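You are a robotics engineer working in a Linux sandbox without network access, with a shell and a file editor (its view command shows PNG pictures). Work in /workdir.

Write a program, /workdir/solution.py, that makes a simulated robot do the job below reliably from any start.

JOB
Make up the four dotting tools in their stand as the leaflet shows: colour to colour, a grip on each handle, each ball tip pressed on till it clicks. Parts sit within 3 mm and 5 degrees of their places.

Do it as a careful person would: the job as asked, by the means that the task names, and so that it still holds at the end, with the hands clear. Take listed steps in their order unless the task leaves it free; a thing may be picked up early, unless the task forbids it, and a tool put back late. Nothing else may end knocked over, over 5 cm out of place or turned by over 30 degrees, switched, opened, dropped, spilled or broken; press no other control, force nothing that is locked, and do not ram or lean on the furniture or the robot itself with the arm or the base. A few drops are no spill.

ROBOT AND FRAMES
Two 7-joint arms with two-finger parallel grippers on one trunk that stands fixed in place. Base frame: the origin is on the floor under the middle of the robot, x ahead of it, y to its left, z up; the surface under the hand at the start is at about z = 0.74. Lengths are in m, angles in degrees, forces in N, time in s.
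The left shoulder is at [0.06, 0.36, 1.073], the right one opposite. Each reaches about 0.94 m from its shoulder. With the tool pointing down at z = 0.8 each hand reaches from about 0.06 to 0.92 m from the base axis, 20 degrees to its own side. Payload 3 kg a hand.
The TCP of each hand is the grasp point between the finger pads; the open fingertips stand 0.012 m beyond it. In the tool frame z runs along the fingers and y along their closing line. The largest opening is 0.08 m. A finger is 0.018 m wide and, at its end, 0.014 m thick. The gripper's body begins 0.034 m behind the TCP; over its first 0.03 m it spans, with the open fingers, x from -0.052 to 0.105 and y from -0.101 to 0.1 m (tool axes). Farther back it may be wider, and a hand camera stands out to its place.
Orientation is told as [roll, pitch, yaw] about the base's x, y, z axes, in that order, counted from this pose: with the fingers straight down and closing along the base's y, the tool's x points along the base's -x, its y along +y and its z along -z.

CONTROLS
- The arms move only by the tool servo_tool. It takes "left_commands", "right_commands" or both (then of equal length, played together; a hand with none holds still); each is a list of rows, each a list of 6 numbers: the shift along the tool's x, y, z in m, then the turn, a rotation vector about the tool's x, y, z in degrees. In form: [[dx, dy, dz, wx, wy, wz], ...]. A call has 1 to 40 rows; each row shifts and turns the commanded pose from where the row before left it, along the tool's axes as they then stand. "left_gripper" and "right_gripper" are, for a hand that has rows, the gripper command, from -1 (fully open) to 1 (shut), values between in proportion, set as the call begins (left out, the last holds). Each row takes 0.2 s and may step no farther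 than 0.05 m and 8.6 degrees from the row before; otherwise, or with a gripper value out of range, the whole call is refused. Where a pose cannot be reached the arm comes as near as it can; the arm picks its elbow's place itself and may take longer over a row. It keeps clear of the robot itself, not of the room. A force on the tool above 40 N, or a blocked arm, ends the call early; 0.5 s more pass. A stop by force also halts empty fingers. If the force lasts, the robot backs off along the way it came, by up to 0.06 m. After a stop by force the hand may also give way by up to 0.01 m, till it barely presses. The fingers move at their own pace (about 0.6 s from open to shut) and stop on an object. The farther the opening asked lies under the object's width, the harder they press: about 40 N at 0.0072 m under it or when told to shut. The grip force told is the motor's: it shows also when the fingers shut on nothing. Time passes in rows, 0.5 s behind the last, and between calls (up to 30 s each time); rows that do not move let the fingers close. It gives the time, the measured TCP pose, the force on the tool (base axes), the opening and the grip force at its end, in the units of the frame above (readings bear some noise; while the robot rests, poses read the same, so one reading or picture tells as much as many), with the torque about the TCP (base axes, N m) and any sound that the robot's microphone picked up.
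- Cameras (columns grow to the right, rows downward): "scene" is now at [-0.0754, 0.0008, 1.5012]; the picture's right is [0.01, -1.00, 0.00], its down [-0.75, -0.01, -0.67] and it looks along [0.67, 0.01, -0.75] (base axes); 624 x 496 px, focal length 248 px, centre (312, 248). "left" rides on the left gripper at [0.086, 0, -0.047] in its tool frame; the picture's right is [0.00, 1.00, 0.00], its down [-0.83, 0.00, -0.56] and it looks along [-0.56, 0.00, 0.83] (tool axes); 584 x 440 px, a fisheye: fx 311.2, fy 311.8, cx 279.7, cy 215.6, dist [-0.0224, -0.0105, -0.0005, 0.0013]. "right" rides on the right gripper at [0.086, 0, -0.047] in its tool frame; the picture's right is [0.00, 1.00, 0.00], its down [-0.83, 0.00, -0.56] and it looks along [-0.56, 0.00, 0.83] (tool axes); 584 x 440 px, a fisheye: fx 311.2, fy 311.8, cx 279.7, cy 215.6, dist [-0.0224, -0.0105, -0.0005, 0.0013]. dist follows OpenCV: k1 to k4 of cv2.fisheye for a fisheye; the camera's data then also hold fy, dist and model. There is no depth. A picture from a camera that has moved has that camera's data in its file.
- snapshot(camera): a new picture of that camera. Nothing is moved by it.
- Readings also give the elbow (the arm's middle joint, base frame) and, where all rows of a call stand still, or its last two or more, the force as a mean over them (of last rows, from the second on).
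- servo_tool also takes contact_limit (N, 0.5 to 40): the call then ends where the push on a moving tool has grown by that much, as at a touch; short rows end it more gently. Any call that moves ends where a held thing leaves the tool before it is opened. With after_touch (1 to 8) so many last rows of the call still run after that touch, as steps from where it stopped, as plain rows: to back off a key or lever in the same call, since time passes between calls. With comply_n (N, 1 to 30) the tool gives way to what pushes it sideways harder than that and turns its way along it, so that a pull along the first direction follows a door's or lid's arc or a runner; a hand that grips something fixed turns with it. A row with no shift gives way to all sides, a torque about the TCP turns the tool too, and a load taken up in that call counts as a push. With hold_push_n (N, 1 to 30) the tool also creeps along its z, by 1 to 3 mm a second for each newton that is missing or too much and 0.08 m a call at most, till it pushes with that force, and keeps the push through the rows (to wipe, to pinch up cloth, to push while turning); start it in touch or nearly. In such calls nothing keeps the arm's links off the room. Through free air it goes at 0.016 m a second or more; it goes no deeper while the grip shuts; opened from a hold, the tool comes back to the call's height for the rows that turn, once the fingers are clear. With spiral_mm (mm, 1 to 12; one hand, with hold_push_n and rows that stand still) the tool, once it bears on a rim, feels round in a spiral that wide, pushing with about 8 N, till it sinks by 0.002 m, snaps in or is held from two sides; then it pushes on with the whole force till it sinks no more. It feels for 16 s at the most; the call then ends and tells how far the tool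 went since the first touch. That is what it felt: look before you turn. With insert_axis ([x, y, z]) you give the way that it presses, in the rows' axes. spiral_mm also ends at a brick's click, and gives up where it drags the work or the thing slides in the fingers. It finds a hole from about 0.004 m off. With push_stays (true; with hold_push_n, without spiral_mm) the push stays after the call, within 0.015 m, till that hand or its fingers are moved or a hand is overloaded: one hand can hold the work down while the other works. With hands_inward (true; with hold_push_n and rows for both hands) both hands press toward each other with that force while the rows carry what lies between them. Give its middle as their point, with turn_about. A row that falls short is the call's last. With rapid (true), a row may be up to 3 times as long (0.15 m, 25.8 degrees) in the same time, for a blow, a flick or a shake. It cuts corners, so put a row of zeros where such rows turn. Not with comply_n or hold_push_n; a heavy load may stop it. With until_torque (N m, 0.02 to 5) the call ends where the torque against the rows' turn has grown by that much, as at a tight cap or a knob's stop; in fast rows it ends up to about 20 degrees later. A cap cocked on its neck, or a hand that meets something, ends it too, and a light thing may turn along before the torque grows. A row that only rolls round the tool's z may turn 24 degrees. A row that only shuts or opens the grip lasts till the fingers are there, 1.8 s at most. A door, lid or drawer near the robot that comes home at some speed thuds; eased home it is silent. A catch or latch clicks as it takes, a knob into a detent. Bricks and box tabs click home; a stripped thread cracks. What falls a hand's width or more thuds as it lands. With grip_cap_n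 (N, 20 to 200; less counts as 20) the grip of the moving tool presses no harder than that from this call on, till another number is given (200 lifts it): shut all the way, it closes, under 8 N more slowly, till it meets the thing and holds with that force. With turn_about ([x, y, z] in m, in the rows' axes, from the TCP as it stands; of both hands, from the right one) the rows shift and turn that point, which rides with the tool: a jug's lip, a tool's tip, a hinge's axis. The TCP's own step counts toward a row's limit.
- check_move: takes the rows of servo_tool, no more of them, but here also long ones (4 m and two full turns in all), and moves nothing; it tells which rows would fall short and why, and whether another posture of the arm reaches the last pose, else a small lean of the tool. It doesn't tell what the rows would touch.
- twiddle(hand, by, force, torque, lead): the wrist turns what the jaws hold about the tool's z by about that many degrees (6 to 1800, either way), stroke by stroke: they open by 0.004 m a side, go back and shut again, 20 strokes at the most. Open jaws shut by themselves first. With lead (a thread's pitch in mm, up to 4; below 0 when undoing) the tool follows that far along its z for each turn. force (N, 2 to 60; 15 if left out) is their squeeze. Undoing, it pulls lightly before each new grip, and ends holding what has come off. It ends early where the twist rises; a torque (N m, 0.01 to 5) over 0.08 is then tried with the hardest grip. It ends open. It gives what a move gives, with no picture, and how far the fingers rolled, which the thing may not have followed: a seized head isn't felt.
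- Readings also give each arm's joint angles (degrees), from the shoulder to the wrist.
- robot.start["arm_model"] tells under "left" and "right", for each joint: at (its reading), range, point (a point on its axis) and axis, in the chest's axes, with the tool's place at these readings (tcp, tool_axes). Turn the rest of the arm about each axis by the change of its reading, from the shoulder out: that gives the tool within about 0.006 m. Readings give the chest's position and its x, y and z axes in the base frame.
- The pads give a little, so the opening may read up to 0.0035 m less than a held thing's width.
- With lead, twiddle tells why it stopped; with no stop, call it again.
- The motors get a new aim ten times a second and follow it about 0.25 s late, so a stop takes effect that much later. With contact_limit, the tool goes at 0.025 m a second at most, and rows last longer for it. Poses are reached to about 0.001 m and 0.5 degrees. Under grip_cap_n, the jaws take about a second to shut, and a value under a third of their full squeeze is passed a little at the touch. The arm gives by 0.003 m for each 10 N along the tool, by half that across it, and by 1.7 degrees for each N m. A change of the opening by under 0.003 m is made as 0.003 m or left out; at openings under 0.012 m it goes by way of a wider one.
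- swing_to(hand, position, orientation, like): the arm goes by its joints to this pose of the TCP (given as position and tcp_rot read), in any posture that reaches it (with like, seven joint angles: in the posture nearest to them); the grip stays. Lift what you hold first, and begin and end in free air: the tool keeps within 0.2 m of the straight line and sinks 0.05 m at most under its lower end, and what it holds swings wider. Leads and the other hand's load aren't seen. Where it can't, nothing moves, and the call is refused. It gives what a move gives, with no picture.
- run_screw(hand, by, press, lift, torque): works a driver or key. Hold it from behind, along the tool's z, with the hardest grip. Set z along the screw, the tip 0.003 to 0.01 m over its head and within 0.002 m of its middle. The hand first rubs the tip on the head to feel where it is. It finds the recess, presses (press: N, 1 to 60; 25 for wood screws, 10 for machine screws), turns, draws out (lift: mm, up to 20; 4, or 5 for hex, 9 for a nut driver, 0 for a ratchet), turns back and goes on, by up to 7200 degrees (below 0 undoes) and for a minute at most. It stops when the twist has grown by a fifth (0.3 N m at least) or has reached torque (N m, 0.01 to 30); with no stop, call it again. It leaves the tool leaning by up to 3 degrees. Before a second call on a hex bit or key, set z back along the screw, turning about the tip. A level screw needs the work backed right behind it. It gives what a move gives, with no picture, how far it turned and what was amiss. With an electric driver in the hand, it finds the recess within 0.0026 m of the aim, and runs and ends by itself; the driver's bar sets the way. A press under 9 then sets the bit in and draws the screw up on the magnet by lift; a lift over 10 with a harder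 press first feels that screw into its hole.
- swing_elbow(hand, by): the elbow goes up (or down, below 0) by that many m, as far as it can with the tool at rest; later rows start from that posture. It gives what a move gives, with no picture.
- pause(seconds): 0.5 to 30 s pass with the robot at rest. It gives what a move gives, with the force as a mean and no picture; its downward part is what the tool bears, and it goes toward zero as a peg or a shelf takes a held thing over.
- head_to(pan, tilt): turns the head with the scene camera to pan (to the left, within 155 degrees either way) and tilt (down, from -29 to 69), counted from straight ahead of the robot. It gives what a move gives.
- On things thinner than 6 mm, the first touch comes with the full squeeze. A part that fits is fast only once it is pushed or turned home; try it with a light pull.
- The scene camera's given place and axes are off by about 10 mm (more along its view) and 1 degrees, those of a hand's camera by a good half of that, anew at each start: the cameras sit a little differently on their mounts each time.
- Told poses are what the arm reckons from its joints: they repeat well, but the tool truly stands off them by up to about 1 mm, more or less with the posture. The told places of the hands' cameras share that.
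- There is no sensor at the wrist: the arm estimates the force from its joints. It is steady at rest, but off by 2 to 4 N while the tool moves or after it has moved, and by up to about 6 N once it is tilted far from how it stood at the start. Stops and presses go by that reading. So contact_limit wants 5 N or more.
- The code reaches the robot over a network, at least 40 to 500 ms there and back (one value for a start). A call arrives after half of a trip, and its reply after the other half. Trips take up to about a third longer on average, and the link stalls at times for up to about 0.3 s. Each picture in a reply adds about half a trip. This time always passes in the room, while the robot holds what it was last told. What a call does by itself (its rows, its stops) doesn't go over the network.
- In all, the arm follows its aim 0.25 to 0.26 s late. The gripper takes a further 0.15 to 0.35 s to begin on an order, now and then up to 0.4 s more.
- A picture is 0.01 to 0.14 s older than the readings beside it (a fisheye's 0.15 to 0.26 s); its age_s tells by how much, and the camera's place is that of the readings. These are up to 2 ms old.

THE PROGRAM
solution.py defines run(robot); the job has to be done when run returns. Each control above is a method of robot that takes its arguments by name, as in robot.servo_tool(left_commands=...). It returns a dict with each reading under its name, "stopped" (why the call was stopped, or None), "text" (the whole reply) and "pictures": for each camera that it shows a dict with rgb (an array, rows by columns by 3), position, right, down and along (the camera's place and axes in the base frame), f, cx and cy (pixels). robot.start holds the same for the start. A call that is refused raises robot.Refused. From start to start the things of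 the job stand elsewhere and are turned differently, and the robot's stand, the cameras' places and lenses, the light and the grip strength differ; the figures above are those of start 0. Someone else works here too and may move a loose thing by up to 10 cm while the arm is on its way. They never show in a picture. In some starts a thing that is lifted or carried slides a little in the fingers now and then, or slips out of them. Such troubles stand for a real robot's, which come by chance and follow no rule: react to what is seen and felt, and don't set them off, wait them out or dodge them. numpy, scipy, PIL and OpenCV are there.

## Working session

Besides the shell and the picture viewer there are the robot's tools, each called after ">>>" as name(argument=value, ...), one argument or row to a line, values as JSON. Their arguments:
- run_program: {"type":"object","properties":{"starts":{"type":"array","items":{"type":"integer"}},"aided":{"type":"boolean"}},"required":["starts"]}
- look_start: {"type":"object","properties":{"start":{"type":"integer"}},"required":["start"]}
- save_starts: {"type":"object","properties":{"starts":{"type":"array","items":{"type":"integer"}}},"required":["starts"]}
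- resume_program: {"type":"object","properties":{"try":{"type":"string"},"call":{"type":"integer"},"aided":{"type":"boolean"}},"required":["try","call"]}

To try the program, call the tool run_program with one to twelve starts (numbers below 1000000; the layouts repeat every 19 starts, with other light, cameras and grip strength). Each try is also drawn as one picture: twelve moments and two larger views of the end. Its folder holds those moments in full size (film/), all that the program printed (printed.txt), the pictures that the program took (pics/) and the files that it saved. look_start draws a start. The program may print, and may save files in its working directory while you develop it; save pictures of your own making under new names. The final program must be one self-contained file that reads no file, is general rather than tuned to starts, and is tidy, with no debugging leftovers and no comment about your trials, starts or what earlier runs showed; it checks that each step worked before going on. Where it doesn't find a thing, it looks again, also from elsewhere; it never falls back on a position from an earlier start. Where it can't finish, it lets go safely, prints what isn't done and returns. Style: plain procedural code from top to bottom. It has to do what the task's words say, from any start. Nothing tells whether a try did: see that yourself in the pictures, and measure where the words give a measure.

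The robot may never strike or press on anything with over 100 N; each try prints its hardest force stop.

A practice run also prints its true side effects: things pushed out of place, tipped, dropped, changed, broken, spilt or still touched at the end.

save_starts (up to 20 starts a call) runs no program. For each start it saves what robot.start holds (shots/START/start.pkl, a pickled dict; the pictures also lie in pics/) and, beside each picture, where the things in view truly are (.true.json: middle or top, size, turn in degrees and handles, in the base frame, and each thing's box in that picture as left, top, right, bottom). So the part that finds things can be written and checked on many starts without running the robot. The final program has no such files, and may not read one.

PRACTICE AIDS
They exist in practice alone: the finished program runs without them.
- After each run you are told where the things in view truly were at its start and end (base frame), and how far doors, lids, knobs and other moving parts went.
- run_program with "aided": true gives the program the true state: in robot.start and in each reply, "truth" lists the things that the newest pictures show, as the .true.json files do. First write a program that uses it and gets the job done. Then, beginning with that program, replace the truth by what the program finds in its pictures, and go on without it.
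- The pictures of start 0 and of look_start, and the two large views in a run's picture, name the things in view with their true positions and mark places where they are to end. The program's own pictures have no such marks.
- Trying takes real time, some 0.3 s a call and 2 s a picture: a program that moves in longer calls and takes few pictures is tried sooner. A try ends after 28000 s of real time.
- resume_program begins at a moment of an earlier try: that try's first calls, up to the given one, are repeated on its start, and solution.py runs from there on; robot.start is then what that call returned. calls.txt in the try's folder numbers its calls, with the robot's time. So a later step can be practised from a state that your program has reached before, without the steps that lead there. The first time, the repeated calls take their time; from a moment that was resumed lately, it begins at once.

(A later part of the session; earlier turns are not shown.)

>>> run_program(
  starts=[1,2,4],
  aided=true,
)

```text
start 1: the program crashed; ended at 68 s after 41 calls; force stops 0; side effects: tools blue is still touched; picture: runs/016_start1/film.png
truly, at the start (base frame, m): tool stand middle [0.735, 0.035, 0.759], turned -31.0 degrees; red tool handle middle [0.67, 0.369, 0.758], turned 80.0 degrees; grey finger grip middle [0.598, -0.21, 0.76], turned -100.0 degrees; yellow tool handle middle [0.644, 0.221, 0.758], turned 80.0 degrees; grey finger grip middle [0.589, -0.259, 0.76], turned -100.0 degrees; green tool handle middle [0.653, 0.271, 0.758], turned 80.0 degrees; grey finger grip middle [0.581, -0.309, 0.76], turned -100.0 degrees; blue tool handle middle [0.662, 0.32, 0.758], turned 80.0 degrees; grey finger grip middle [0.573, -0.358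, 0.76], turned -100.0 degrees; red ball tip middle [0.65, -0.321, 0.763], turned 80.0 degrees; yellow ball tip middle [0.658, -0.271, 0.764], turned 80.0 degrees; green ball tip middle [0.667, -0.222, 0.766], turned 80.0 degrees; blue ball tip middle [0.642, -0.37, 0.768], turned 80.0 degrees; tip tray middle [0.62, -0.29, 0.745], turned -100.0 degrees; handle tray middle [0.662, 0.294, 0.749], turned -100.0 degrees
truly, at the end (base frame, m): tool stand middle [0.735, 0.035, 0.759], turned -31.0 degrees; red tool handle middle [0.67, 0.369, 0.758], turned 80.0 degrees; grey finger grip middle [0.598, -0.21, 0.76], turned -100.0 degrees; yellow tool handle middle [0.644, 0.221, 0.758], turned 80.0 degrees; grey finger grip middle [0.589, -0.259, 0.76], turned -100.0 degrees; green tool handle middle [0.653, 0.271, 0.758], turned 80.0 degrees; grey finger grip middle [0.581, -0.309, 0.76], turned -100.0 degrees; blue tool handle middle [0.662, 0.32, 0.759], turned 80.0 degrees; grey finger grip middle [0.573, -0.358, 0.76], turned -100.0 degrees; red ball tip middle [0.65, -0.321, 0.763], turned 80.0 degrees; yellow ball tip middle [0.658, -0.271, 0.764], turned 80.0 degrees; green ball tip middle [0.667, -0.222, 0.766], turned 80.0 degrees; blue ball tip middle [0.642, -0.37, 0.768], turned 80.0 degrees; handle tray middle [0.662, 0.294, 0.749], turned -100.0 degrees; yellow fabric paint middle [0.61, 0.5, 0.779], turned -60.0 degrees; pink fabric paint middle [0.61, 0.565, 0.779], turned -75.0 degrees
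Traceback (most recent call last):
  File "solution.py", line 1403, in run
    try: _run(Spy(robot))
         ~~~~^^^^^^^^^^^^
  File "solution.py", line 1338, in run
    fit_on(kind, colour)
    ~~~~~~^^^^^^^^^^^^^^
  File "solution.py", line 1429, in fit_on
    return _f(kind, colour)
  File "solution.py", line 1400, in fit_on
    note('=====', kind, colour); return _fit_on(kind, colour)
                                        ~~~~~~~^^^^^^^^^^^^^^
  File "solution.py", line 1311, in fit_on
    bring(kind, colour)
    ~~~~~^^^^^^^^^^^^^^
  File "solution.py", line 1267, in bring
    pick_up(kind, colour)
    ~~~~~~~^^^^^^^^^^^^^^
  File "solution.py", line 1024, in pick_up
    return take(part, grasp, views)
  File "solution.py", line 1410, in take
    _take(part, grasp, views); hand = grasp['hand']
    ~~~~~^^^^^^^^^^^^^^^^^^^^
  File "solution.py", line 992, in take
    close_on(hand, part, makeshift=bool(grasp["share"]) or short > 0.003)
    ~~~~~~~~^^^^^^^^^^^^^^^^^^^^^^^^^^^^^^^^^^^^^^^^^^^^^^^^^^^^^^^^^^^^^
  File "solution.py", line 1004, in close_on
    widths += [2 * radius_at(part, 0.01), length(part)] * makeshift
              ~~~~~~~~~~~~~~~~~~~~~~~~~~~~~~~~~~~~~~~~~~^~~~~~~~~~~
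TypeError: can't multiply sequence by non-int of type 'numpy.bool'

start 2: the program crashed; ended at 68 s after 40 calls; force stops 0; side effects: tools red is still touched; picture: runs/016_start2/film.png
truly, at the start (base frame, m): tool stand middle [0.598, -0.055, 0.759], turned -155.0 degrees; red tool handle middle [0.529, 0.303, 0.758], turned 84.0 degrees; grey finger grip middle [0.493, -0.232, 0.76], turned -79.0 degrees; yellow tool handle middle [0.513, 0.154, 0.758], turned 84.0 degrees; grey finger grip middle [0.502, -0.281, 0.76], turned -79.0 degrees; green tool handle middle [0.518, 0.204, 0.758], turned 84.0 degrees; grey finger grip middle [0.512, -0.331, 0.76], turned -79.0 degrees; blue tool handle middle [0.524, 0.254, 0.758], turned 84.0 degrees; grey finger grip middle [0.521, -0.38, 0.76], turned -79.0 degrees; red ball tip middle [0.581, -0.317, 0.763], turned 101.0 degrees; yellow ball tip middle [0.571, -0.268, 0.764], turned 101.0 degrees; green ball tip middle [0.562, -0.219, 0.766], turned 101.0 degrees; blue ball tip middle [0.59, -0.366, 0.768], turned 101.0 degrees; tip tray middle [0.542, -0.299, 0.745], turned -79.0 degrees; handle tray middle [0.525, 0.228, 0.749], turned -96.0 degrees
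truly, at the end (base frame, m): tool stand middle [0.598, -0.055, 0.759], turned -155.0 degrees; red tool handle middle [0.529, 0.303, 0.759], turned 84.0 degrees; grey finger grip middle [0.493, -0.232, 0.76], turned -79.0 degrees; yellow tool handle middle [0.513, 0.155, 0.758], turned 84.0 degrees; grey finger grip middle [0.502, -0.281, 0.76], turned -79.0 degrees; green tool handle middle [0.518, 0.204, 0.758], turned 84.0 degrees; grey finger grip middle [0.512, -0.331, 0.76], turned -79.0 degrees; blue tool handle middle [0.524, 0.254, 0.758], turned 84.0 degrees; grey finger grip middle [0.521, -0.38, 0.76], turned -79.0 degrees; red ball tip middle [0.581, -0.317, 0.763], turned 101.0 degrees; yellow ball tip middle [0.571, -0.268, 0.764], turned 101.0 degrees; green ball tip middle [0.562, -0.219, 0.766], turned 101.0 degrees; blue ball tip middle [0.59, -0.366, 0.768], turned 101.0 degrees; handle tray middle [0.525, 0.228, 0.749], turned -96.0 degrees; yellow fabric paint middle [0.51, 0.5, 0.779], turned -60.0 degrees; pink fabric paint middle [0.51, 0.565, 0.779], turned -75.0 degrees
Traceback (most recent call last):
  File "solution.py", line 1403, in run
    try: _run(Spy(robot))
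         ~~~~^^^^^^^^^^^^
  File "solution.py", line 1338, in run
    fit_on(kind, colour)
    ~~~~~~^^^^^^^^^^^^^^
  File "solution.py", line 1429, in fit_on
    return _f(kind, colour)
  File "solution.py", line 1400, in fit_on
    note('=====', kind, colour); return _fit_on(kind, colour)
                                        ~~~~~~~^^^^^^^^^^^^^^
  File "solution.py", line 1311, in fit_on
    bring(kind, colour)
    ~~~~~^^^^^^^^^^^^^^
  File "solution.py", line 1267, in bring
    pick_up(kind, colour)
    ~~~~~~~^^^^^^^^^^^^^^
  File "solution.py", line 1024, in pick_up
    return take(part, grasp, views)
  File "solution.py", line 1410, in take
    _take(part, grasp, views); hand = grasp['hand']
    ~~~~~^^^^^^^^^^^^^^^^^^^^
  File "solution.py", line 992, in take
    close_on(hand, part, makeshift=bool(grasp["share"]) or short > 0.003)
    ~~~~~~~~^^^^^^^^^^^^^^^^^^^^^^^^^^^^^^^^^^^^^^^^^^^^^^^^^^^^^^^^^^^^^
  File "solution.py", line 1004, in close_on
    widths += [2 * radius_at(part, 0.01), length(part)] * makeshift
              ~~~~~~~~~~~~~~~~~~~~~~~~~~~~~~~~~~~~~~~~~~^~~~~~~~~~~
TypeError: can't multiply sequence by non-int of type 'numpy.bool'

start 4: the program crashed; ended at 76 s after 40 calls; force stops 0; side effects: tools blue is still touched; picture: runs/016_start4/film.png
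truly, at the start (base frame, m): tool stand middle [0.763, -0.136, 0.759], turned 98.0 degrees; red tool handle middle [0.716, 0.252, 0.758], turned 76.0 degrees; grey finger grip middle [0.554, -0.24, 0.76], turned -98.0 degrees; yellow tool handle middle [0.681, 0.106, 0.758], turned 76.0 degrees; grey finger grip middle [0.547, -0.29, 0.76], turned -98.0 degrees; green tool handle middle [0.693, 0.155, 0.758], turned 76.0 degrees; grey finger grip middle [0.541, -0.339, 0.76], turned -98.0 degrees; blue tool handle middle [0.705, 0.203, 0.758], turned 76.0 degrees; grey finger grip middle [0.534, -0.389, 0.76], turned -98.0 degrees; red ball tip middle [0.61, -0.349, 0.763], turned 82.0 degrees; yellow ball tip middle [0.617, -0.299, 0.764], turned 82.0 degrees; green ball tip middle [0.624, -0.25, 0.766], turned 82.0 degrees; blue ball tip middle [0.603, -0.398, 0.768], turned 82.0 degrees; handle tray middle [0.703, 0.177, 0.749], turned -104.0 degrees; tip tray middle [0.579, -0.319, 0.745], turned -98.0 degrees; leaflet middle [0.945, -0.017, 0.873], turned -90.0 degrees
truly, at the end (base frame, m): tool stand middle [0.763, -0.136, 0.759], turned 98.0 degrees; red tool handle middle [0.717, 0.253, 0.758], turned 76.0 degrees; grey finger grip middle [0.554, -0.24, 0.76], turned -98.0 degrees; yellow tool handle middle [0.682, 0.107, 0.758], turned 76.0 degrees; grey finger grip middle [0.547, -0.29, 0.76], turned -98.0 degrees; green tool handle middle [0.693, 0.156, 0.758], turned 76.0 degrees; grey finger grip middle [0.541, -0.339, 0.76], turned -98.0 degrees; blue tool handle middle [0.705, 0.204, 0.759], turned 77.0 degrees; grey finger grip middle [0.534, -0.389, 0.76], turned -98.0 degrees; red ball tip middle [0.61, -0.349, 0.763], turned 82.0 degrees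; yellow ball tip middle [0.617, -0.299, 0.764], turned 82.0 degrees; green ball tip middle [0.624, -0.25, 0.766], turned 82.0 degrees; blue ball tip middle [0.603, -0.398, 0.768], turned 82.0 degrees; handle tray middle [0.703, 0.178, 0.749], turned -104.0 degrees; tip tray middle [0.579, -0.319, 0.745], turned -98.0 degrees; yellow fabric paint middle [0.56, 0.45, 0.779], turned -60.0 degrees
Traceback (most recent call last):
  File "solution.py", line 1403, in run
    try: _run(Spy(robot))
         ~~~~^^^^^^^^^^^^
  File "solution.py", line 1338, in run
    fit_on(kind, colour)
    ~~~~~~^^^^^^^^^^^^^^
  File "solution.py", line 1429, in fit_on
    return _f(kind, colour)
  File "solution.py", line 1400, in fit_on
    note('=====', kind, colour); return _fit_on(kind, colour)
                                        ~~~~~~~^^^^^^^^^^^^^^
  File "solution.py", line 1311, in fit_on
    bring(kind, colour)
    ~~~~~^^^^^^^^^^^^^^
  File "solution.py", line 1267, in bring
    pick_up(kind, colour)
    ~~~~~~~^^^^^^^^^^^^^^
  File "solution.py", line 1024, in pick_up
    return take(part, grasp, views)
  File "solution.py", line 1410, in take
    _take(part, grasp, views); hand = grasp['hand']
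    ~~~~~^^^^^^^^^^^^^^^^^^^^
  File "solution.py", line 992, in take
    close_on(hand, part, makeshift=bool(grasp["share"]) or short > 0.003)
    ~~~~~~~~^^^^^^^^^^^^^^^^^^^^^^^^^^^^^^^^^^^^^^^^^^^^^^^^^^^^^^^^^^^^^
  File "solution.py", line 1004, in close_on
    widths += [2 * radius_at(part, 0.01), length(part)] * makeshift
              ~~~~~~~~~~~~~~~~~~~~~~~~~~~~~~~~~~~~~~~~~~^~~~~~~~~~~
TypeError: can't multiply sequence by non-int of type 'numpy.bool'
```

```bash
cd /workdir; ls; cat src/f_motion.py
```

```text
aided1.py
aided2.py
body.py
build.sh
data.py
dev.py
ed.py
exp_drop.py
exp_slip.py
fk.py
geo.py
jstat.py
layouts.pkl
lib.py
lib0.py
mont.py
mounts.pkl
o1.txt
o2.txt
o3.txt
pics
runs
shots
show.py
slipcheck.py
solution.py
spots.pkl
src
src_v1
src_v2
st1.py
st2.py
st3.py
standfit.py
start0
t1.py
t10.py
t11.py
t12.py
t13.py
t14.py
t15.py
t16.py
t17.py
t18.py
t19.py
t2.py
t20.py
t21.py
t22.py
t23.py
t24.py
t25.py
t26.py
t27.py
t28.py
t29.py
t3.py
t4.py
t5.py
t6.py
t7.py
t8.py
t9.py
tab.py
wide.pkl
zoom.py

# ---------------------------------------------------------------- moving the arms
# A hand's pose is (position, [roll, pitch, yaw]). Yaw is counted on past 180, so it also tells how the wrist is wound.

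def axes(angles):
    return Rotation.from_euler("xyz", angles, degrees=True).as_matrix() * [-1, 1, -1]


def angles_of(frame):
    return Rotation.from_matrix(frame * [-1, 1, -1]).as_euler("xyz", degrees=True)


def measured(hand):
    angles = np.array(S["reply"][hand + "_tcp_rot"], float)
    if hand in S["aim"]:
        angles[2] += 360 * np.round((S["aim"][hand][1][2] - angles[2]) / 360)
    return np.array(S["reply"][hand + "_position"], float), angles


def opening_of(hand):
    return S["reply"][hand + "_grip_width"]


def push_on(hand):
    return S["reply"][hand + "_contact_force"][2]


def rows_between(start, goal, step):
    """Rows that carry the wrist along a straight line while the tool turns, each with the pose it leads to."""
    (p0, a0), (p1, a1) = start, goal
    z0, z1 = axes(a0)[:, 2], axes(a1)[:, 2]
    count = int(max(1, np.ceil(np.linalg.norm(p1 - p0) / step), np.ceil(np.abs(a1 - a0).max() / 8)))
    while True:
        rows, last, last_frame = [], p0, axes(a0)
        for share in np.arange(1, count + 1) / count:
            angles = a0 + share * (a1 - a0)
            frame = axes(angles)
            position = p0 + share * (p1 - p0) + WRIST_BACK * (frame[:, 2] - z0 - share * (z1 - z0)) * [1, 1, 0]
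            row = np.r_[(position - last) @ last_frame, np.degrees(Rotation.from_matrix(last_frame.T @ frame).as_rotvec())]
            rows.append((row, (position, angles)))
            last, last_frame = position, frame
        if all(np.linalg.norm(row[:3]) <= 1.001 * step and np.linalg.norm(row[3:]) <= 8.3 for row, _ in rows):
            return rows
        count += 1


def move(hand, poses, opening=None, step=0.035, **feel):
    """Goes through the poses. With options for feeling, tells whether it was stopped; without, a stop is a setback."""
    rows, last = [], S["aim"][hand]
    for position, angles in poses:
        goal = np.array(position, float), np.array(angles, float)
        rows += rows_between(last, goal, step)
        last = goal
    for first in range(0, len(rows), 40):
        batch = rows[first:first + 40]
        order = {hand + "_commands": [row.tolist() for row, _ in batch]}
        if opening is not None:
            order[hand + "_gripper"] = float(1 - opening / 0.04)
        reply = S["reply"] = S["robot"].servo_tool(**order, **feel)
        S["clicks"] += "heard: snap" in reply["text"]
        frame = axes(reply[hand + "_tcp_rot"])
        S["aim"][hand] = min((pose for _, pose in batch), key=lambda pose: np.linalg.norm(axes(pose[1]) - frame))
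        wanted, reached = batch[-1][1], measured(hand)
        short = not feel and np.linalg.norm(reached[0] - wanted[0]) > 0.005
        if reply["stopped"] or short or "hold_push_n" in feel:
            S["aim"][hand] = reached
        else:
            S["aim"][hand] = wanted if feel else tuple(w + 0.25 * (r - w) for w, r in zip(wanted, reached))
        if reply["stopped"]:
            if not feel:
                raise Setback(f"the {hand} hand was stopped: {reply['stopped']}")
            return True
    if not feel and np.linalg.norm(reached[0] - wanted[0]) > 0.02:
        raise Setback(f"the {hand} hand did not get there")
    return False


def shift(hand, by, **options):
    position, angles = S["aim"][hand]
    return move(hand, [(position + by, angles)], **options)


def set_jaws(hand, opening):
    move(hand, [S["aim"][hand]] * 3, opening)


def settle(hand, position, angles):
    """Goes to a nearby pose and takes out what the joints' friction leaves."""
    move(hand, [(position, angles)], step=0.012)
    for _ in range(3):
        error = position - measured(hand)[0]
        if np.linalg.norm(error[:2]) < 0.0005:
            break
        shift(hand, error, grip_cap_n=200)


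def raise_elbow():
    """Swings the right elbow up if it has drifted out to the window's side."""
    position, angles = S["aim"]["right"]
    outward = heading(bearing(position - WRIST_BACK * axes(angles)[:, 2] - shoulder("right")) - 90)
    if (S["reply"]["right_elbow"] - shoulder("right")) @ outward > 0.07:
        S["reply"] = S["robot"].swing_elbow(hand="right", by=0.2)


def travel(hand, position, angles, opening=None, height=CRUISE):
    """Goes up, over and down, and comes to rest there."""
    here, turned = S["aim"][hand]
    level = max(height, min(here[2], position[2]))
    if here[2] < level - 0.001:
        move(hand, [(np.r_[here[:2], level], turned)], opening)
    if hand == "right" and position[1] < min(here[1] - 0.02, -0.15):
        raise_elbow()
    move(hand, [(np.r_[position[:2], max(level, position[2])], angles), (position, angles), (position, angles)], opening)


def park(hand):
    place = PARKED * [1, SIDE[hand], 1]
    if np.linalg.norm(S["aim"][hand][0] - place) > 0.02:
        travel(hand, place, [0, 0, 0], height=0.96)
    if np.abs(np.subtract(S["reply"][hand + "_joint angles"], PARKED_JOINTS)).max() > 30:
        swing_back(hand)


def swing_back(hand):
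    """Parks an arm by its joints, out of a posture that straight moves do not get it out of."""
    place = PARKED * [1, SIDE[hand], 1]
    try:
        S["reply"] = S["robot"].swing_to(hand=hand, position=place.tolist(), orientation=[0, 0, 0], like=PARKED_JOINTS)
    except S["robot"].Refused as refusal:
        print(f"The {hand} arm cannot be parked: {refusal}")
    else:
        S["aim"][hand] = place, np.zeros(3)
        S["aim"][hand] = measured(hand)


def look(hand):
    view = make_view(S["robot"].snapshot(camera=hand)["pictures"][hand], S["mount"][hand])
    view["hands"] = [(measured(h)[0], axes(measured(h)[1]), opening_of(h)) for h in SIDE]
    return view


def to_tool(hand, part):
    position, angles = measured(hand)
    return dict(part, base=(part["base"] - position) @ axes(angles), axis=part["axis"] @ axes(angles))


def to_room(hand, part):
    position, angles = measured(hand)
    return dict(part, base=position + axes(angles) @ part["base"], axis=axes(angles) @ part["axis"])


# ---------------------------------------------------------------- choosing poses

def shoulder(hand):
    return np.array([0.06, 0.36 * SIDE[hand], 1.073])


def strain(hand, position, angles):
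    """How awkward a pose is for the arm: infinite beyond its reach, its wrist's range or the room beside it."""
    frame = axes(angles)
    tool = frame[:, 2]
    span = position - WRIST_BACK * tool - shoulder(hand)
    distance = np.linalg.norm(span) - 0.08
    bend = np.arccos(np.clip((distance ** 2 + FOREARM ** 2 - UPPER_ARM ** 2) / (2 * distance * FOREARM), -1, 1))
    plane = across(unit(span), -UP)
    forearm = plane @ [np.sin(bend + 0.21), 0, np.cos(bend + 0.21)]
    outward = across(tool, forearm)[:, 0]
    reach = np.linalg.norm(span - WRIST_OFFSET * outward)
    wrist_bend = np.degrees(np.arccos(forearm @ tool))
    wound = -SIDE[hand] * np.degrees(np.arctan2(outward @ frame[:, 1], -outward @ frame[:, 0]))
    wound += 360 * np.round(((angles[2] - bearing(span)) * SIDE[hand] - wound) / 360)
    swivel = np.interp(wound, [-170, -130, -80, -30], [70, 45, 30, 12]) + 45 * max(0, tool @ plane[:, 1]) * (wound < -60)
    elbow = shoulder(hand) + plane @ [0, -FOREARM * np.sin(bend) * np.sin(np.radians(swivel)), distance - FOREARM * np.cos(bend)]
    if not 0.24 < reach < 0.712 or not -200 < wound < 110 or position[1] * SIDE[hand] < -0.18:
        return np.inf
    return ((max(0, reach - 0.67) / 0.025) ** 2 + (max(0, 20 - wrist_bend) / 12) ** 2
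            + (max(0, wound - 70, -160 - wound) / 22) ** 2 + abs(wound) / 200 + (max(0, ELBOW_Y - elbow[1]) / 0.008) ** 2)


def obstacle(part):
    """A part as a row of balls (x, y, z, radius)."""
    heights = np.arange(0.003, length(part), 0.004)
    return np.column_stack([along(part, heights[:, None]), np.maximum(radius_at(part, heights), 0.004)])


def stand_obstacles(skip=None):
    """The stand, and what stands in it but for one colour, as balls."""
    top = [[*on_stand(S["stand"], np.array([x, y, -0.008])), 0.008]
           for x in np.linspace(-0.118, 0.118, 21) for y in np.linspace(-0.038, 0.026, 6)]
    tools = [obstacle(seated(kind, colour)) for colour in COLOURS for kind in S["fitted"][colour] if colour != skip]
    return np.concatenate([top] + tools)


def room_cost(position, frame):
    """How near the hand comes to the window, or to the leaflet that leans back somewhere behind the stand."""
    x, y, z = (position + HAND_CORNERS @ frame.T).T
    window = (np.where(z < SILL_TOP, SILL_Y, WINDOW_Y) - y).max()
    foot = max(hole(S["stand"], colour)[0] for colour in COLOURS) + 0.075
    leaflet = np.where(np.abs(y) < 0.28, x - foot - 0.5 * (z - TABLE), 0).max()
    return (max(0, window) / 0.012) ** 2 + min(3, (max(0, leaflet) / 0.015) ** 2)


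def finger_boxes(opening):
    """Boxes round the fingers, with the room that they sweep as they shut."""
    inner, outer = max(0, opening / 2 - 0.01), opening / 2
    boxes = np.array([((-0.011, inner, -0.034), (0.011, outer + 0.031, -0.008)), ((-0.009, inner, -0.008), (0.009, outer + 0.016, 0.012))])
    return np.concatenate([boxes, np.sort(boxes * [1, -1, 1], axis=1)])


def pose_cost(hand, position, angles, balls, opening=OPEN):
    """The strain of a pose, and more near an obstacle or near a pose that failed; infinite where it would touch."""
    cost, frame = strain(hand, position, angles), axes(angles)
    if cost == np.inf:
        return cost
    centres = (balls[:, :3] - position) @ frame
    gap = min((np.linalg.norm(np.maximum(0, np.maximum(low - centres, centres - high)), axis=1) - balls[:, 3]).min()
              for low, high in [*HAND_BOXES, *finger_boxes(opening)])
    cost += sum(4 for place, turned in S["failed"] if apart(place, position) < 0.02 and np.linalg.norm(axes(turned) - frame) < 0.6)
    return cost + room_cost(position, frame) + (max(0, 0.012 - gap) / 0.005) ** 2 if gap > 0.002 else np.inf


def best_yaw(hand, base, hold, balls):
    """The cheapest pose in which a part held like this stands upright with its base at that place: cost and pose."""
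    poses = [upright_pose(base, hold, yaw) for yaw in range(-252, 253, 6)]
    return min(((pose_cost(hand, *pose, balls), pose) for pose in poses), key=lambda option: option[0])


def upright_pose(base, hold, yaw):
    x, y, z = hold["axis"] * [-1, 1, -1]
    angles = np.array([np.degrees(np.arctan2(y, z)), -np.degrees(np.arctan2(x, np.hypot(y, z))), yaw])
    return base - axes(angles) @ hold["base"], angles


def top_hold(kind, tilt):
    """A standing part in the tool's frame, when it is taken from above with the camera raised by tilt."""
    axis = axes([0, tilt, 0])[2]
    fingertips = 0.012 * np.cos(np.radians(tilt)) + 0.009 * np.sin(np.radians(tilt))
    return dict(base=-max(GRASP_HEIGHT[kind], fingertips + 0.002) * axis, axis=axis)


def seated(kind, colour):
    """The part as it is to end."""
    part = dict(kind=kind, colour="grey" if kind == "grip" else colour, base=hole(S["stand"], colour) + UP * SEAT[kind], axis=UP)
    return dict(part, sunk=0.002 - SEAT[kind]) if kind == "handle" else part


def placing_costs(kind, colour):
    """For each hand and tilt of its hold, the cost of seating this part."""
    base, balls = seated(kind, colour)["base"], stand_obstacles(colour)
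    return {(hand, tilt): best_yaw(hand, base, top_hold(kind, tilt), balls)[0] + tilt / 15 for hand in SIDE for tilt in TILTS}
```

```bash
cd /workdir; cat src/g_job.py
```

```text
# ---------------------------------------------------------------- finding things

def within_reach(hand, place, reach):
    way = (place - shoulder(hand))[:2]
    return place[:2] - unit(way) * max(0, np.linalg.norm(way) - reach)


def lookouts(*likely):
    """Pairs of views over the table: first over the likely places, then ever farther from the first of them."""
    places = [np.clip(place[:2], LOOKOUTS.min(0), LOOKOUTS.max(0) + [0.1, 0]) for place in likely]
    places += sorted(LOOKOUTS, key=lambda place: apart(place, likely[0]))
    for number, place in enumerate(places):
        if any(apart(place, earlier) < 0.04 for earlier in places[:number]):
            continue
        hand = "left" if place[1] > 0 else "right"
        if S["hold"] and place[1] * SIDE[S["hold"]["hand"]] > -0.1:
            hand = S["hold"]["hand"]
        park(OTHER[hand])
        views = []
        for offset in SIDE[hand] * np.array([(0.02, 0.055), (-0.02, -0.055)]):
            position = np.r_[within_reach(hand, np.r_[np.minimum(place + offset, 0.76), 0], 0.73), 0.98 if S["hold"] else 0.96]
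            travel(hand, position, [0, 15, 0], height=0.96)
            views.append(look(hand))
        yield views, place


def view_stand_from(hand, place, swing, aside, height):
    """A view of the stand from about over that place, with the hand turned by swing and set aside."""
    park(OTHER[hand])
    yaw = bearing(place - shoulder(hand))
    position = within_reach(hand, place, 0.75) + aside * heading(yaw + 90)[:2]
    travel(hand, np.r_[position, height], [0, 0, yaw + swing], height=height)
    return look(hand)


def search_stand(hand, near):
    for views, place in lookouts(near):
        for view in views:
            guess = stand_guess(view, place, 0.35)
            if guess is not None:
                found = find_stand(view_stand_from(hand, guess[:3], 0, 0, 0.98 if S["hold"] else CRUISE), guess, 0.15)
                if found:
                    S["stand"] = found[0]
                    return
    raise Setback("the stand is not to be found")


def track_stand(view):
    found = fit_stand(view, S["stand"]) or find_stand(view, S["stand"], 0.25)
    if found:
        S["stand"] = found[0]
    return bool(found)


def calibrate(hand):
    """Learns from the stand's dots how this hand's camera sits on its mount."""
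    for _ in range(3):
        sightings = []
        for swing, aside in ((-65, 0), (0, 0.05), (0, -0.05), (65, 0)):
            view = view_stand_from(hand, S["stand"][:3], swing, aside, 0.9)
            found = find_stand(view, S["stand"], 0.25)
            if found:
                sightings.append((view, found[1], found[2]))
        if len(sightings) == 4:
            mount, stand, misfit = solve_mount(sightings, found[0])
            if misfit < 0.6:
                S["mount"][hand], S["stand"] = mount, stand
                return
        search_stand(hand, S["stand"][:3])
    raise Setback(f"the {hand} camera's views of the stand do not agree")


def sightings_of(kind, colour):
    """Loose parts of this sort, each with the views that show it: clear ones as they come, doubtful ones last."""
    doubtful = []
    for views, place in lookouts(S["near"], S["tray"][kind]):
        for part in sorted(spot(views, kind, colour, place, 0.24), key=lambda part: apart(middle(part), S["near"])):
            tried = sum(apart(middle(part), failed) < 0.03 for failed, _ in S["failed"])
            if part["match"] > max(CLEAR[kind], 0 if is_upright(part) else CLEAR_LYING) and tried < 2:
                yield part, views
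            elif abs(part["base"][1]) < WORK_AREA:
                doubtful.append((part, views))
    yield from sorted(doubtful, key=lambda sighting: -sighting[0]["support"])


def obstacles_round(views, part):
    """The stand and the loose parts round this one, as balls."""
    sorts = [("grip", "grey")] + list(itertools.product(["handle", "tip"], COLOURS))
    others = [other for sort in sorts if sort != (part["kind"], part["colour"]) or sort[0] == "grip"
              for other in spot(views, *sort, middle(part), 0.13)]
    return np.concatenate([stand_obstacles()] + [obstacle(other) for other in others if apart(middle(other), middle(part)) > 0.012])


# ---------------------------------------------------------------- picking up
# A grasp is a dict: hand, tilt, yaw and, for a mere pinch, its share: how far across the part the fingers close.

def lying_grasp(part, yaw):
    height, above = LYING_GRASP[part["kind"]]
    position = along(part, height)
    return np.r_[position[:2], max(position[2] + above, TABLE + 0.0135)], np.array([0, 0, yaw])


def pinch(part, yaw, share):
    """The pose that straddles a lying part at any yaw, and the opening that this takes."""
    frame, heights = axes([0, 0, yaw]), np.linspace(0.0002, length(part) - 0.0002, 40)[:, None]
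    flank = radius_at(part, heights) * unit(np.cross(UP, part["axis"]))
    edge = np.concatenate([along(part, heights) + flank, along(part, heights) - flank]) @ frame
    x = edge[:, 0].min() + share * np.ptp(edge[:, 0])
    y = edge[np.abs(edge[:, 0] - x) < 0.012, 1]
    position = frame @ [x, (y.min() + y.max()) / 2, 0] + UP * lying_grasp(part, yaw)[0][2]
    return position, np.array([0, 0, yaw]), np.ptp(y) + 0.009


def grasp_pose(part, grasp):
    """The hand's position, angles and opening for this grasp."""
    yaw = grasp["yaw"]
    if grasp["share"]:
        return pinch(part, yaw, grasp["share"])
    if is_upright(part):
        return *upright_pose(part["base"], top_hold(part["kind"], grasp["tilt"]), yaw), OPEN
    return *lying_grasp(part, yaw + (bearing(part["axis"]) - yaw + 180) % 360 - 180), OPEN


def cheapest_taking(hand, kind, placing):
    """The cost and tilt with which this hand best takes a part out of the other one."""
    return min((placing[hand, tilt], tilt) for tilt in (TILTS if kind == "handle" else [0]))


def standing_grasps(hand, part, placing, balls):
    for tilt in TILTS:
        cost, (_, angles) = best_yaw(hand, part["base"], top_hold(part["kind"], tilt), balls)
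        yield cost + min(placing[hand, tilt], RELAY_COST + tilt / 15), part, dict(hand=hand, tilt=tilt, yaw=angles[2], share=None)


def lying_grasps(hand, part, placing, balls):
    """Grasps from which the part can be handed over, and dearer pinches that only get it out into the open."""
    onward = min(RELAY_COST, cheapest_taking(OTHER[hand], part["kind"], placing)[0])
    for way in [part, end_for_end(part)] if part["kind"] == "grip" else [part]:
        for yaw in bearing(way["axis"]) + np.array([-360, 0, 360]):
            yield pose_cost(hand, *lying_grasp(way, yaw), balls) + onward, way, dict(hand=hand, yaw=yaw, share=None)
    for skew, share in itertools.product(np.arange(-360, 361, 22.5), (0.2, 0.35, 0.5, 0.7)):
        yaw = bearing(part["axis"]) + skew
        position, angles, opening = pinch(part, yaw, share)
        if 0.018 < opening < 0.07:
            doubt = 1 + 2 * abs(np.sin(np.radians(2 * skew))) + 20 * opening + abs(share - 0.4)
            yield pose_cost(hand, position, angles, balls, opening) + RELAY_COST + doubt, part, dict(hand=hand, yaw=yaw, share=share)


def choose_grasp(part, colour, balls):
    """The cheapest way to take this part toward its seat: its cost, the part and the grasp."""
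    placing, grasps = placing_costs(part["kind"], colour), standing_grasps if is_upright(part) else lying_grasps
    return min((option for hand in SIDE for option in grasps(hand, part, placing, balls)), key=lambda option: option[0])


def close_in(part, grasp):
    """Brings the hand over a sighted part. Gives the part as it shows from there, and the views."""
    hand, kind = grasp["hand"], part["kind"]
    park(OTHER[hand])
    position, angles, opening = grasp_pose(part, grasp)
    travel(hand, np.r_[position[:2], max(0.905, position[2] + 0.1)], angles, opening)
    views = [look(hand)]
    move(hand, [(position + UP * 0.05, angles)] * 2, step=0.025)
    views.append(look(hand))
    part = fit_loose(views, part, 0.002)
    rivals = [fit_loose(views, guess, 0.003) for guess in tip_guesses(part["colour"], along(part, 0.008))] if kind == "tip" else []
    part = max([part] + [rival for rival in rivals if rival["axis"] @ part["axis"] < 0.9], key=lambda fit: fit["support"])
    if not shows(views[-1], part) or part["stray"] > 5:
        raise Setback(f"the {kind} is no longer where it was seen")
    return part, views


def take(part, grasp, views):
    """Comes down on a part and lifts it. A lying one is pinched even if a finger rests on a tray's rim."""
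    hand, kind = grasp["hand"], part["kind"]
    position, angles, opening = grasp_pose(part, grasp)
    settle(hand, position + UP * 0.04, angles)
    shift(hand, position - measured(hand)[0], step=0.005, contact_limit=10)
    short = measured(hand)[0][2] - position[2]
    if short > (0.003 if is_upright(part) else 0.01):
        raise Setback(f"the hand met something beside the {kind}")
    views.append(look(hand))
    part = fit_loose(views, part, 0.001)
    if fit_still(views[-1], part) < FAINT[kind]:
        raise Setback(f"the {kind} is not between the fingers")
    close_on(hand, part, makeshift=bool(grasp["share"]) or short > 0.003)
    shift(hand, UP * 0.05, step=0.02)
    check_hold(look(hand))


def close_on(hand, part, makeshift=False):
    """Shuts the fingers, checks the width, and notes how the part sits between them."""
    opening = opening_of(hand)
    set_jaws(hand, 0)
    hold = to_tool(hand, part)
    height = -hold["base"] @ hold["axis"]
    widths = [2 * radius_at(part, height + np.linspace(-0.009, 0.009, 19)).max()]
    widths += [2 * radius_at(part, 0.01), length(part)] * makeshift
    if not any(width - 0.003 < opening_of(hand) < width + 0.001 for width in widths):
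        set_jaws(hand, opening)
        raise Setback(f"the fingers missed the {part['kind']}")
    if not makeshift:
        axis = unit(hold["axis"] * [1, 0, 1])
        hold = dict(hold, base=along(hold, height) * [1, 0, 1] - height * axis, axis=axis)
    S["hold"] = dict(hold, hand=hand, width=opening_of(hand), opening=opening, grasped=height, doubts=0, makeshift=makeshift)


def pick_up(kind, colour):
    for part, views in sightings_of(kind, "grey" if kind == "grip" else colour):
        balls = obstacles_round(views, part)
        for _ in range(2):
            cost, planned, grasp = choose_grasp(part, colour, balls)
            if cost == np.inf:
                break
            S["near"] = middle(planned)
            part, views = close_in(planned, grasp)
            if part["axis"] @ planned["axis"] > 0.9:
                return take(part, grasp, views)
    raise Setback(f"no {kind} was found that a hand can take")


def check_hold(view):
    """Measures the held part again, and follows it if it shows clearly that it has slid."""
    hold = S["hold"]
    hand = hold["hand"]
    if opening_of(hand) < 0.001:
        raise Setback(f"the {hold['kind']} has slipped out")
    if hold["makeshift"]:
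        return
    part, pivot = to_room(hand, hold), -hold["base"] @ hold["axis"]
    closing = axes(measured(hand)[1])[:, 1]
    sideways, down = np.cross(closing, part["axis"]), -across(closing, UP)[:, 0]
    fits = []
    for drop in np.arange(-0.003 - max(0, pivot - hold["grasped"]), 0.022, 0.003):
        slid = dict(part, base=part["base"] + drop * down)
        fits.append((0.06, fit_part([view], slid, sideways, [0.0005, 0.0012, 0.0015, 0.02, 0.005], pivot - drop * down @ part["axis"])))
    nudges = [sign * np.eye(5)[k] for k in (0, 2, 3) for sign in (-1, 1)] + [np.zeros(5)]
    fits.append((0.16, fit_part([view], part, sideways, [0.003, 0.0012, 0.004, 0.1, 0.01], pivot, nudges)))
    fits = [(doubt, fit) for doubt, fit in fits if fit["match"] > CLEAR[hold["kind"]]]
    fits.append((0, fit_part([view], part, sideways, [0.0003, 0.0012, 0.0003, 0.006, 0.005], pivot)))
    S["hold"] = to_tool(hand, max(fits, key=lambda option: option[1]["match"] - option[0])[1])


def held_from_above():
    return abs(S["hold"]["axis"][2]) > 0.6


def holds_well():
    """Whether the held part still sits deep enough between the pads to be seated."""
    hold = S["hold"]
    slid = -hold["base"] @ hold["axis"] - hold["grasped"]
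    return (not hold["makeshift"] and hold["doubts"] < 2 and abs(opening_of(hold["hand"]) - hold["width"]) < 0.0015
            and slid < {"handle": 0.025, "grip": 0.011, "tip": 0.005}[hold["kind"]])


# ---------------------------------------------------------------- passing a part on

def hand_over(tilt):
    """One hand holds a part out by its side, upper end toward the other hand, which takes it from that end.

    The right hand holds it out almost level, which keeps its elbow away from the window. A grip or a tip is so short
    that the hands meet fingertip to finger, with their cameras on the outside.
    """
    giver, kind = S["hold"]["hand"], S["hold"]["kind"]
    taker = OTHER[giver]
    if giver == "right":
        meeting, offered = (0.04, 1.0), [0, -10, 90]
    else:
        meeting, offered = ((0, CRUISE), [0, -45, -90]) if kind == "handle" else ((0.04, 0.99), [0, -80, -90])
    park(taker)
    travel(giver, np.r_[np.clip(S["stand"][0] - 0.1, 0.5, 0.62), meeting], offered)
    check_hold(look(giver))
    part = to_room(giver, S["hold"])
    if kind == "handle":
        angles = angles_of(across(-part["axis"], -heading(0)) @ turn([0, np.radians(tilt), 0]))
    else:
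        angles = angles_of(across(*axes(offered).T[[0, 2]]))
    views = []
    for gap, slack in ((0.055, 0.003), (0.025, 0.001), (0, 0.001)):
        clear = (measured(giver)[0] - part["base"]) @ part["axis"] + FINGER_TO_FINGER
        pose = along(part, max(GRASP_HEIGHT[kind], clear) + gap), angles
        if not views:
            travel(taker, pose[0] + 0.05 * part["axis"], angles, OPEN, height=0.96)
        move(taker, [pose, pose], step=0.02)
        views.append(look(taker))
        nudges = [np.zeros(5)] + [sign * np.eye(5)[k] for k in range(3) for sign in (-1, 1)]
        part = fit_part(views, part, heading(0), [slack, slack, slack, 0.008, 0.015], 0.6 * length(part), nudges)
        if part["match"] < 1.3 * FAINT[kind] or opening_of(giver) < 0.001:
            raise Setback(f"the {kind} is not where it was held out")
    close_on(taker, part)
    set_jaws(giver, 0.035)
    shift(giver, -0.06 * axes(offered)[:, 2])
    check_hold(look(taker))
    park(giver)


def free_spot(hands, half):
    """A bare patch of the table near the stand that these hands reach."""
    for views, place in lookouts(np.array([S["stand"][0] - 0.06, 0.0])):
        options = []
        for x, y in itertools.product(np.arange(-0.18, 0.03, 0.02) + S["stand"][0], np.arange(-0.24, 0.25, 0.02)):
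            centre = np.array([x, y, TABLE])
            cost = sum(min(strain(hand, centre + UP * 0.02, [0, tilt, 0]) for tilt in (0, -15)) for hand in hands)
            if cost < np.inf and not over_stand(centre, 0.075):
                for view in views:
                    pixels = project(view, plane_grid(centre, half, 0.002))
                    patch = cv2.medianBlur(np.log(sample(view["rgb"], pixels) + 8), 5)
                    edges = cv2.morphologyEx(patch, cv2.MORPH_GRADIENT, np.ones((3, 3))).max(2) > 0.12
                    cost += 50 * (edges | ~in_picture(view, pixels)).mean()
                options.append((cost, x, y))
        if options:
            return np.r_[min(options)[1:], TABLE]
    raise Setback("there is no free spot on the table")


def laying_pose(hand, taker, place):
    """The pose that lays a part held by its side there, turned so that the taker can get it."""
    hold, balls = S["hold"], stand_obstacles()
    options = []
    for yaw in range(-180, 181, 15):
        frame = axes([0, 0, yaw])
        position = np.r_[(place - frame @ middle(hold))[:2], TABLE + 0.014]
        laid = dict(hold, base=position + frame @ hold["base"], axis=frame @ hold["axis"])
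        again = min(pose_cost(taker, *lying_grasp(laid, bearing(laid["axis"]) + turns), balls) for turns in (-360, 0, 360))
        options.append((pose_cost(hand, position, [0, 0, yaw], balls) + min(again, 100), position, np.array([0, 0, yaw])))
    return min(options, key=lambda option: option[0])[1:]


def set_down(taker):
    """Puts the held part on the table, where the taker can get it."""
    hand = S["hold"]["hand"]
    place = free_spot({hand, taker}, 0.065 if S["hold"]["kind"] == "handle" else 0.045)
    check_hold(look(hand))
    if held_from_above():
        position, angles = best_yaw(hand, place, S["hold"], stand_obstacles())[1]
    else:
        position, angles = laying_pose(hand, taker, place)
    travel(hand, position + UP * 0.025, angles)
    shift(hand, -UP * 0.07, step=0.003, contact_limit=6)
    S["near"] = place
    let_go(hand)


def let_go(hand):
    set_jaws(hand, max(OPEN, S["hold"]["opening"]))
    S["hold"] = None
    position, angles = S["aim"][hand]
    move(hand, [(position + UP * 0.06, angles)] * 2, step=0.02)


# ---------------------------------------------------------------- seating a part

def fit_in_stand(views, kind, colour):
    """Fits a part where it should sit in the stand, with the play that it has there."""
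    part = seated(kind, colour)
    if kind == "tip":
        return fit_part(views, part, heading(0), [0.0008, 0.0008, 0.0025, 0.01, 0.01], 0, [(0, 0, k, 0, 0) for k in (0, 1, 2)])
    return fit_part(views, part, heading(0), [0.0007, 0.0007, 0.0006, 0.007, 0.007], 0.014)


def shows_seated(views, kind, colour):
    track_stand(views[-1])
    fit = fit_in_stand(views, kind, colour)
    return (fit["match"] > 1.2 * FAINT[kind] and np.mean([paint_share(view, fit) for view in views]) > 0.65
            and (fit["base"] - seated(kind, colour)["base"])[2] < 0.003)


def views_of_hole(colour):
    place = hole(S["stand"], colour)
    hand = "left" if place[1] > 0 else "right"
    return [view_stand_from(hand, place, swing, 0, CRUISE) for swing in (-40, 40)]


def height_over_seat(hand, colour):
    return (to_room(hand, S["hold"])["base"] - seated(S["hold"]["kind"], colour)["base"])[2]


def line_up(hand, colour, yaw):
    """Brings the held part just over its hole or pin, by what the camera shows of both."""
    kind, views = S["hold"]["kind"], []
    while len(views) < 2:
        before = hole(S["stand"], colour)
        base = before + UP * (ENTRY[kind] + 0.02 if views else 0.12)
        position, angles = upright_pose(base, S["hold"], yaw)
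        if views:
            move(hand, [(np.r_[position[:2], S["aim"][hand][0][2]], angles), (position, angles), (position, angles)], step=0.025)
        else:
            travel(hand, position, angles, height=max(CRUISE, position[2]))
        views.append(look(hand))
        check_hold(views[-1])
        if not holds_well():
            raise Setback(f"the {kind} has slid in the fingers")
        if not track_stand(views[-1]) and len(views) == 1:
            search_stand(hand, before)
        if apart(hole(S["stand"], colour), before) > 0.012:
            raise Setback("the stand has been moved")
    target = hole(S["stand"], colour)
    if kind != "handle":
        below = fit_in_stand(views, KINDS[KINDS.index(kind) - 1], colour)
        if below["match"] < FAINT[below["kind"]]:
            raise Setback(f"the {colour} {below['kind']} does not show in the stand")
        target = np.r_[along(below, length(below))[:2], target[2]]
    settle(hand, *upright_pose(target + UP * (ENTRY[kind] + 0.004), S["hold"], yaw))


def feel_for_hole(hand):
    axis = -axes(S["aim"][hand][1])[2]
    move(hand, [S["aim"][hand]] * 3, hold_push_n=8, spiral_mm=4, insert_axis=axis.tolist())


def slide_home(hand, colour):
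    """Lowers a handle into its hole or a grip down a handle's neck, till it rests."""
    for attempt in range(4):
        if attempt == 2:
            feel_for_hole(hand)
        else:
            shift(hand, -UP * (height_over_seat(hand, colour) + 0.005), step=0.004, contact_limit=8)
        if height_over_seat(hand, colour) < (0.012 if attempt else 0.004):
            return
    raise Setback(f"the {S['hold']['kind']} does not go down")


def press_home(hand, colour):
    """Sets a tip on its pin and presses it on, little by little, till it clicks."""
    clicks, unloaded = S["clicks"], push_on(hand)
    shift(hand, -UP * (height_over_seat(hand, colour) + 0.003), step=0.004, contact_limit=8)
    for attempt, limit in enumerate((13, 16, 22)):
        if S["clicks"] == clicks and (attempt or height_over_seat(hand, colour) > 0.007):
            feel_for_hole(hand)
        for _ in range(10):
            if S["clicks"] > clicks:
                return
            if push_on(hand) - unloaded > limit:
                break
            shift(hand, -UP * 0.002, step=0.002, grip_cap_n=200)
        shift(hand, UP * 0.004, grip_cap_n=200)
    S["hold"]["doubts"] += 1
    raise Setback("the tip does not click")


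def seat(colour, yaw):
    hand, kind = S["hold"]["hand"], S["hold"]["kind"]
    park(OTHER[hand])
    line_up(hand, colour, yaw)
    if kind == "tip":
        press_home(hand, colour)
    else:
        slide_home(hand, colour)
    let_go(hand)
    if not shows_seated([look(hand)], kind, colour):
        raise Setback(f"the {kind} does not show in its place")


# ---------------------------------------------------------------- the job

def bring(kind, colour):
    """Takes a part from wherever it is, passing it on as needed, and seats it."""
    for _ in range(12):
        hold = S["hold"]
        if not hold:
            pick_up(kind, colour)
            continue
        hand = hold["hand"]
        if not holds_well():
            set_down(hand)
            continue
        if held_from_above():
            cost, pose = best_yaw(hand, seated(kind, colour)["base"], hold, stand_obstacles(colour))
            if cost < 2 * RELAY_COST:
                return seat(colour, pose[1][2])
        else:
            cost, tilt = cheapest_taking(OTHER[hand], kind, placing_costs(kind, colour))
            if cost < RELAY_COST or kind != "handle":
                hand_over(tilt)
                continue
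        set_down(OTHER[hand])
    raise Setback(f"neither hand can bring the {kind} to its place")


def recover():
    """After a setback: frees the hands and notes what they still hold."""
    S["reply"] = S["robot"].pause(seconds=1.5)
    if S["hold"]:
        S["hold"]["doubts"] += 1
        if opening_of(S["hold"]["hand"]) < 0.001:
            S["near"], S["hold"] = measured(S["hold"]["hand"])[0], None
    for hand in sorted(SIDE, key=lambda hand: bool(S["hold"]) and hand == S["hold"]["hand"]):
        position, angles = S["aim"][hand]
        try:
            if not S["hold"] or S["hold"]["hand"] != hand:
                set_jaws(hand, OPEN)
            if apart(position, PARKED * [1, SIDE[hand], 1]) > 0.02 or position[2] < 0.9:
                S["failed"].append((position, angles))
                shift(hand, -0.04 * axes(angles)[:, 2] if position[2] > 0.9 else UP * 0.04, step=0.01)
            park(hand)
        except (Setback, S["robot"].Refused):
            swing_back(hand)


def fit_on(kind, colour):
    S["near"], S["failed"], brought = S["tray"][kind], [], False
    for _ in range(7):
        try:
            if not (brought and not S["hold"] and shows_seated(views_of_hole(colour), kind, colour)):
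                bring(kind, colour)
            S["fitted"][colour].append(kind)
            return
        except (Setback, S["robot"].Refused) as setback:
            print(f"{colour} {kind}: {setback}")
            brought = brought or any(over_stand(measured(hand)[0], 0.01) for hand in SIDE)
            recover()
    if S["hold"]:
        set_down(S["hold"]["hand"])


def run(robot):
    S.clear()
    S.update(robot=robot, reply=robot.start, aim={}, hold=None, stand=None, clicks=0, failed=[],
             mount={hand: np.zeros(6) for hand in SIDE}, fitted={colour: [] for colour in COLOURS})
    for hand in SIDE:
        S["aim"][hand] = measured(hand)
    try:
        for hand in ("right", "left"):
            park(hand)
        search_stand("left", np.array([0.66, 0.05]))
        for hand in SIDE:
            calibrate(hand)
        S["tray"] = {kind: np.array([S["stand"][0] - 0.07, 0.28 if kind == "handle" else -0.28]) for kind in KINDS}
        for step, kind in enumerate(KINDS):
            for colour in sorted(COLOURS, key=lambda colour: -apart(hole(S["stand"], colour), shoulder("right"))) * 2:
                if len(S["fitted"][colour]) == step:
                    fit_on(kind, colour)
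    except (Setback, robot.Refused) as setback:
        print("Stopped:", setback)
    recover()
    missing = [f"{colour} {kind}" for colour in COLOURS for kind in KINDS if kind not in S["fitted"][colour]]
    print("Not done: " + ", ".join(missing) if missing else "All four tools are made up.")
```

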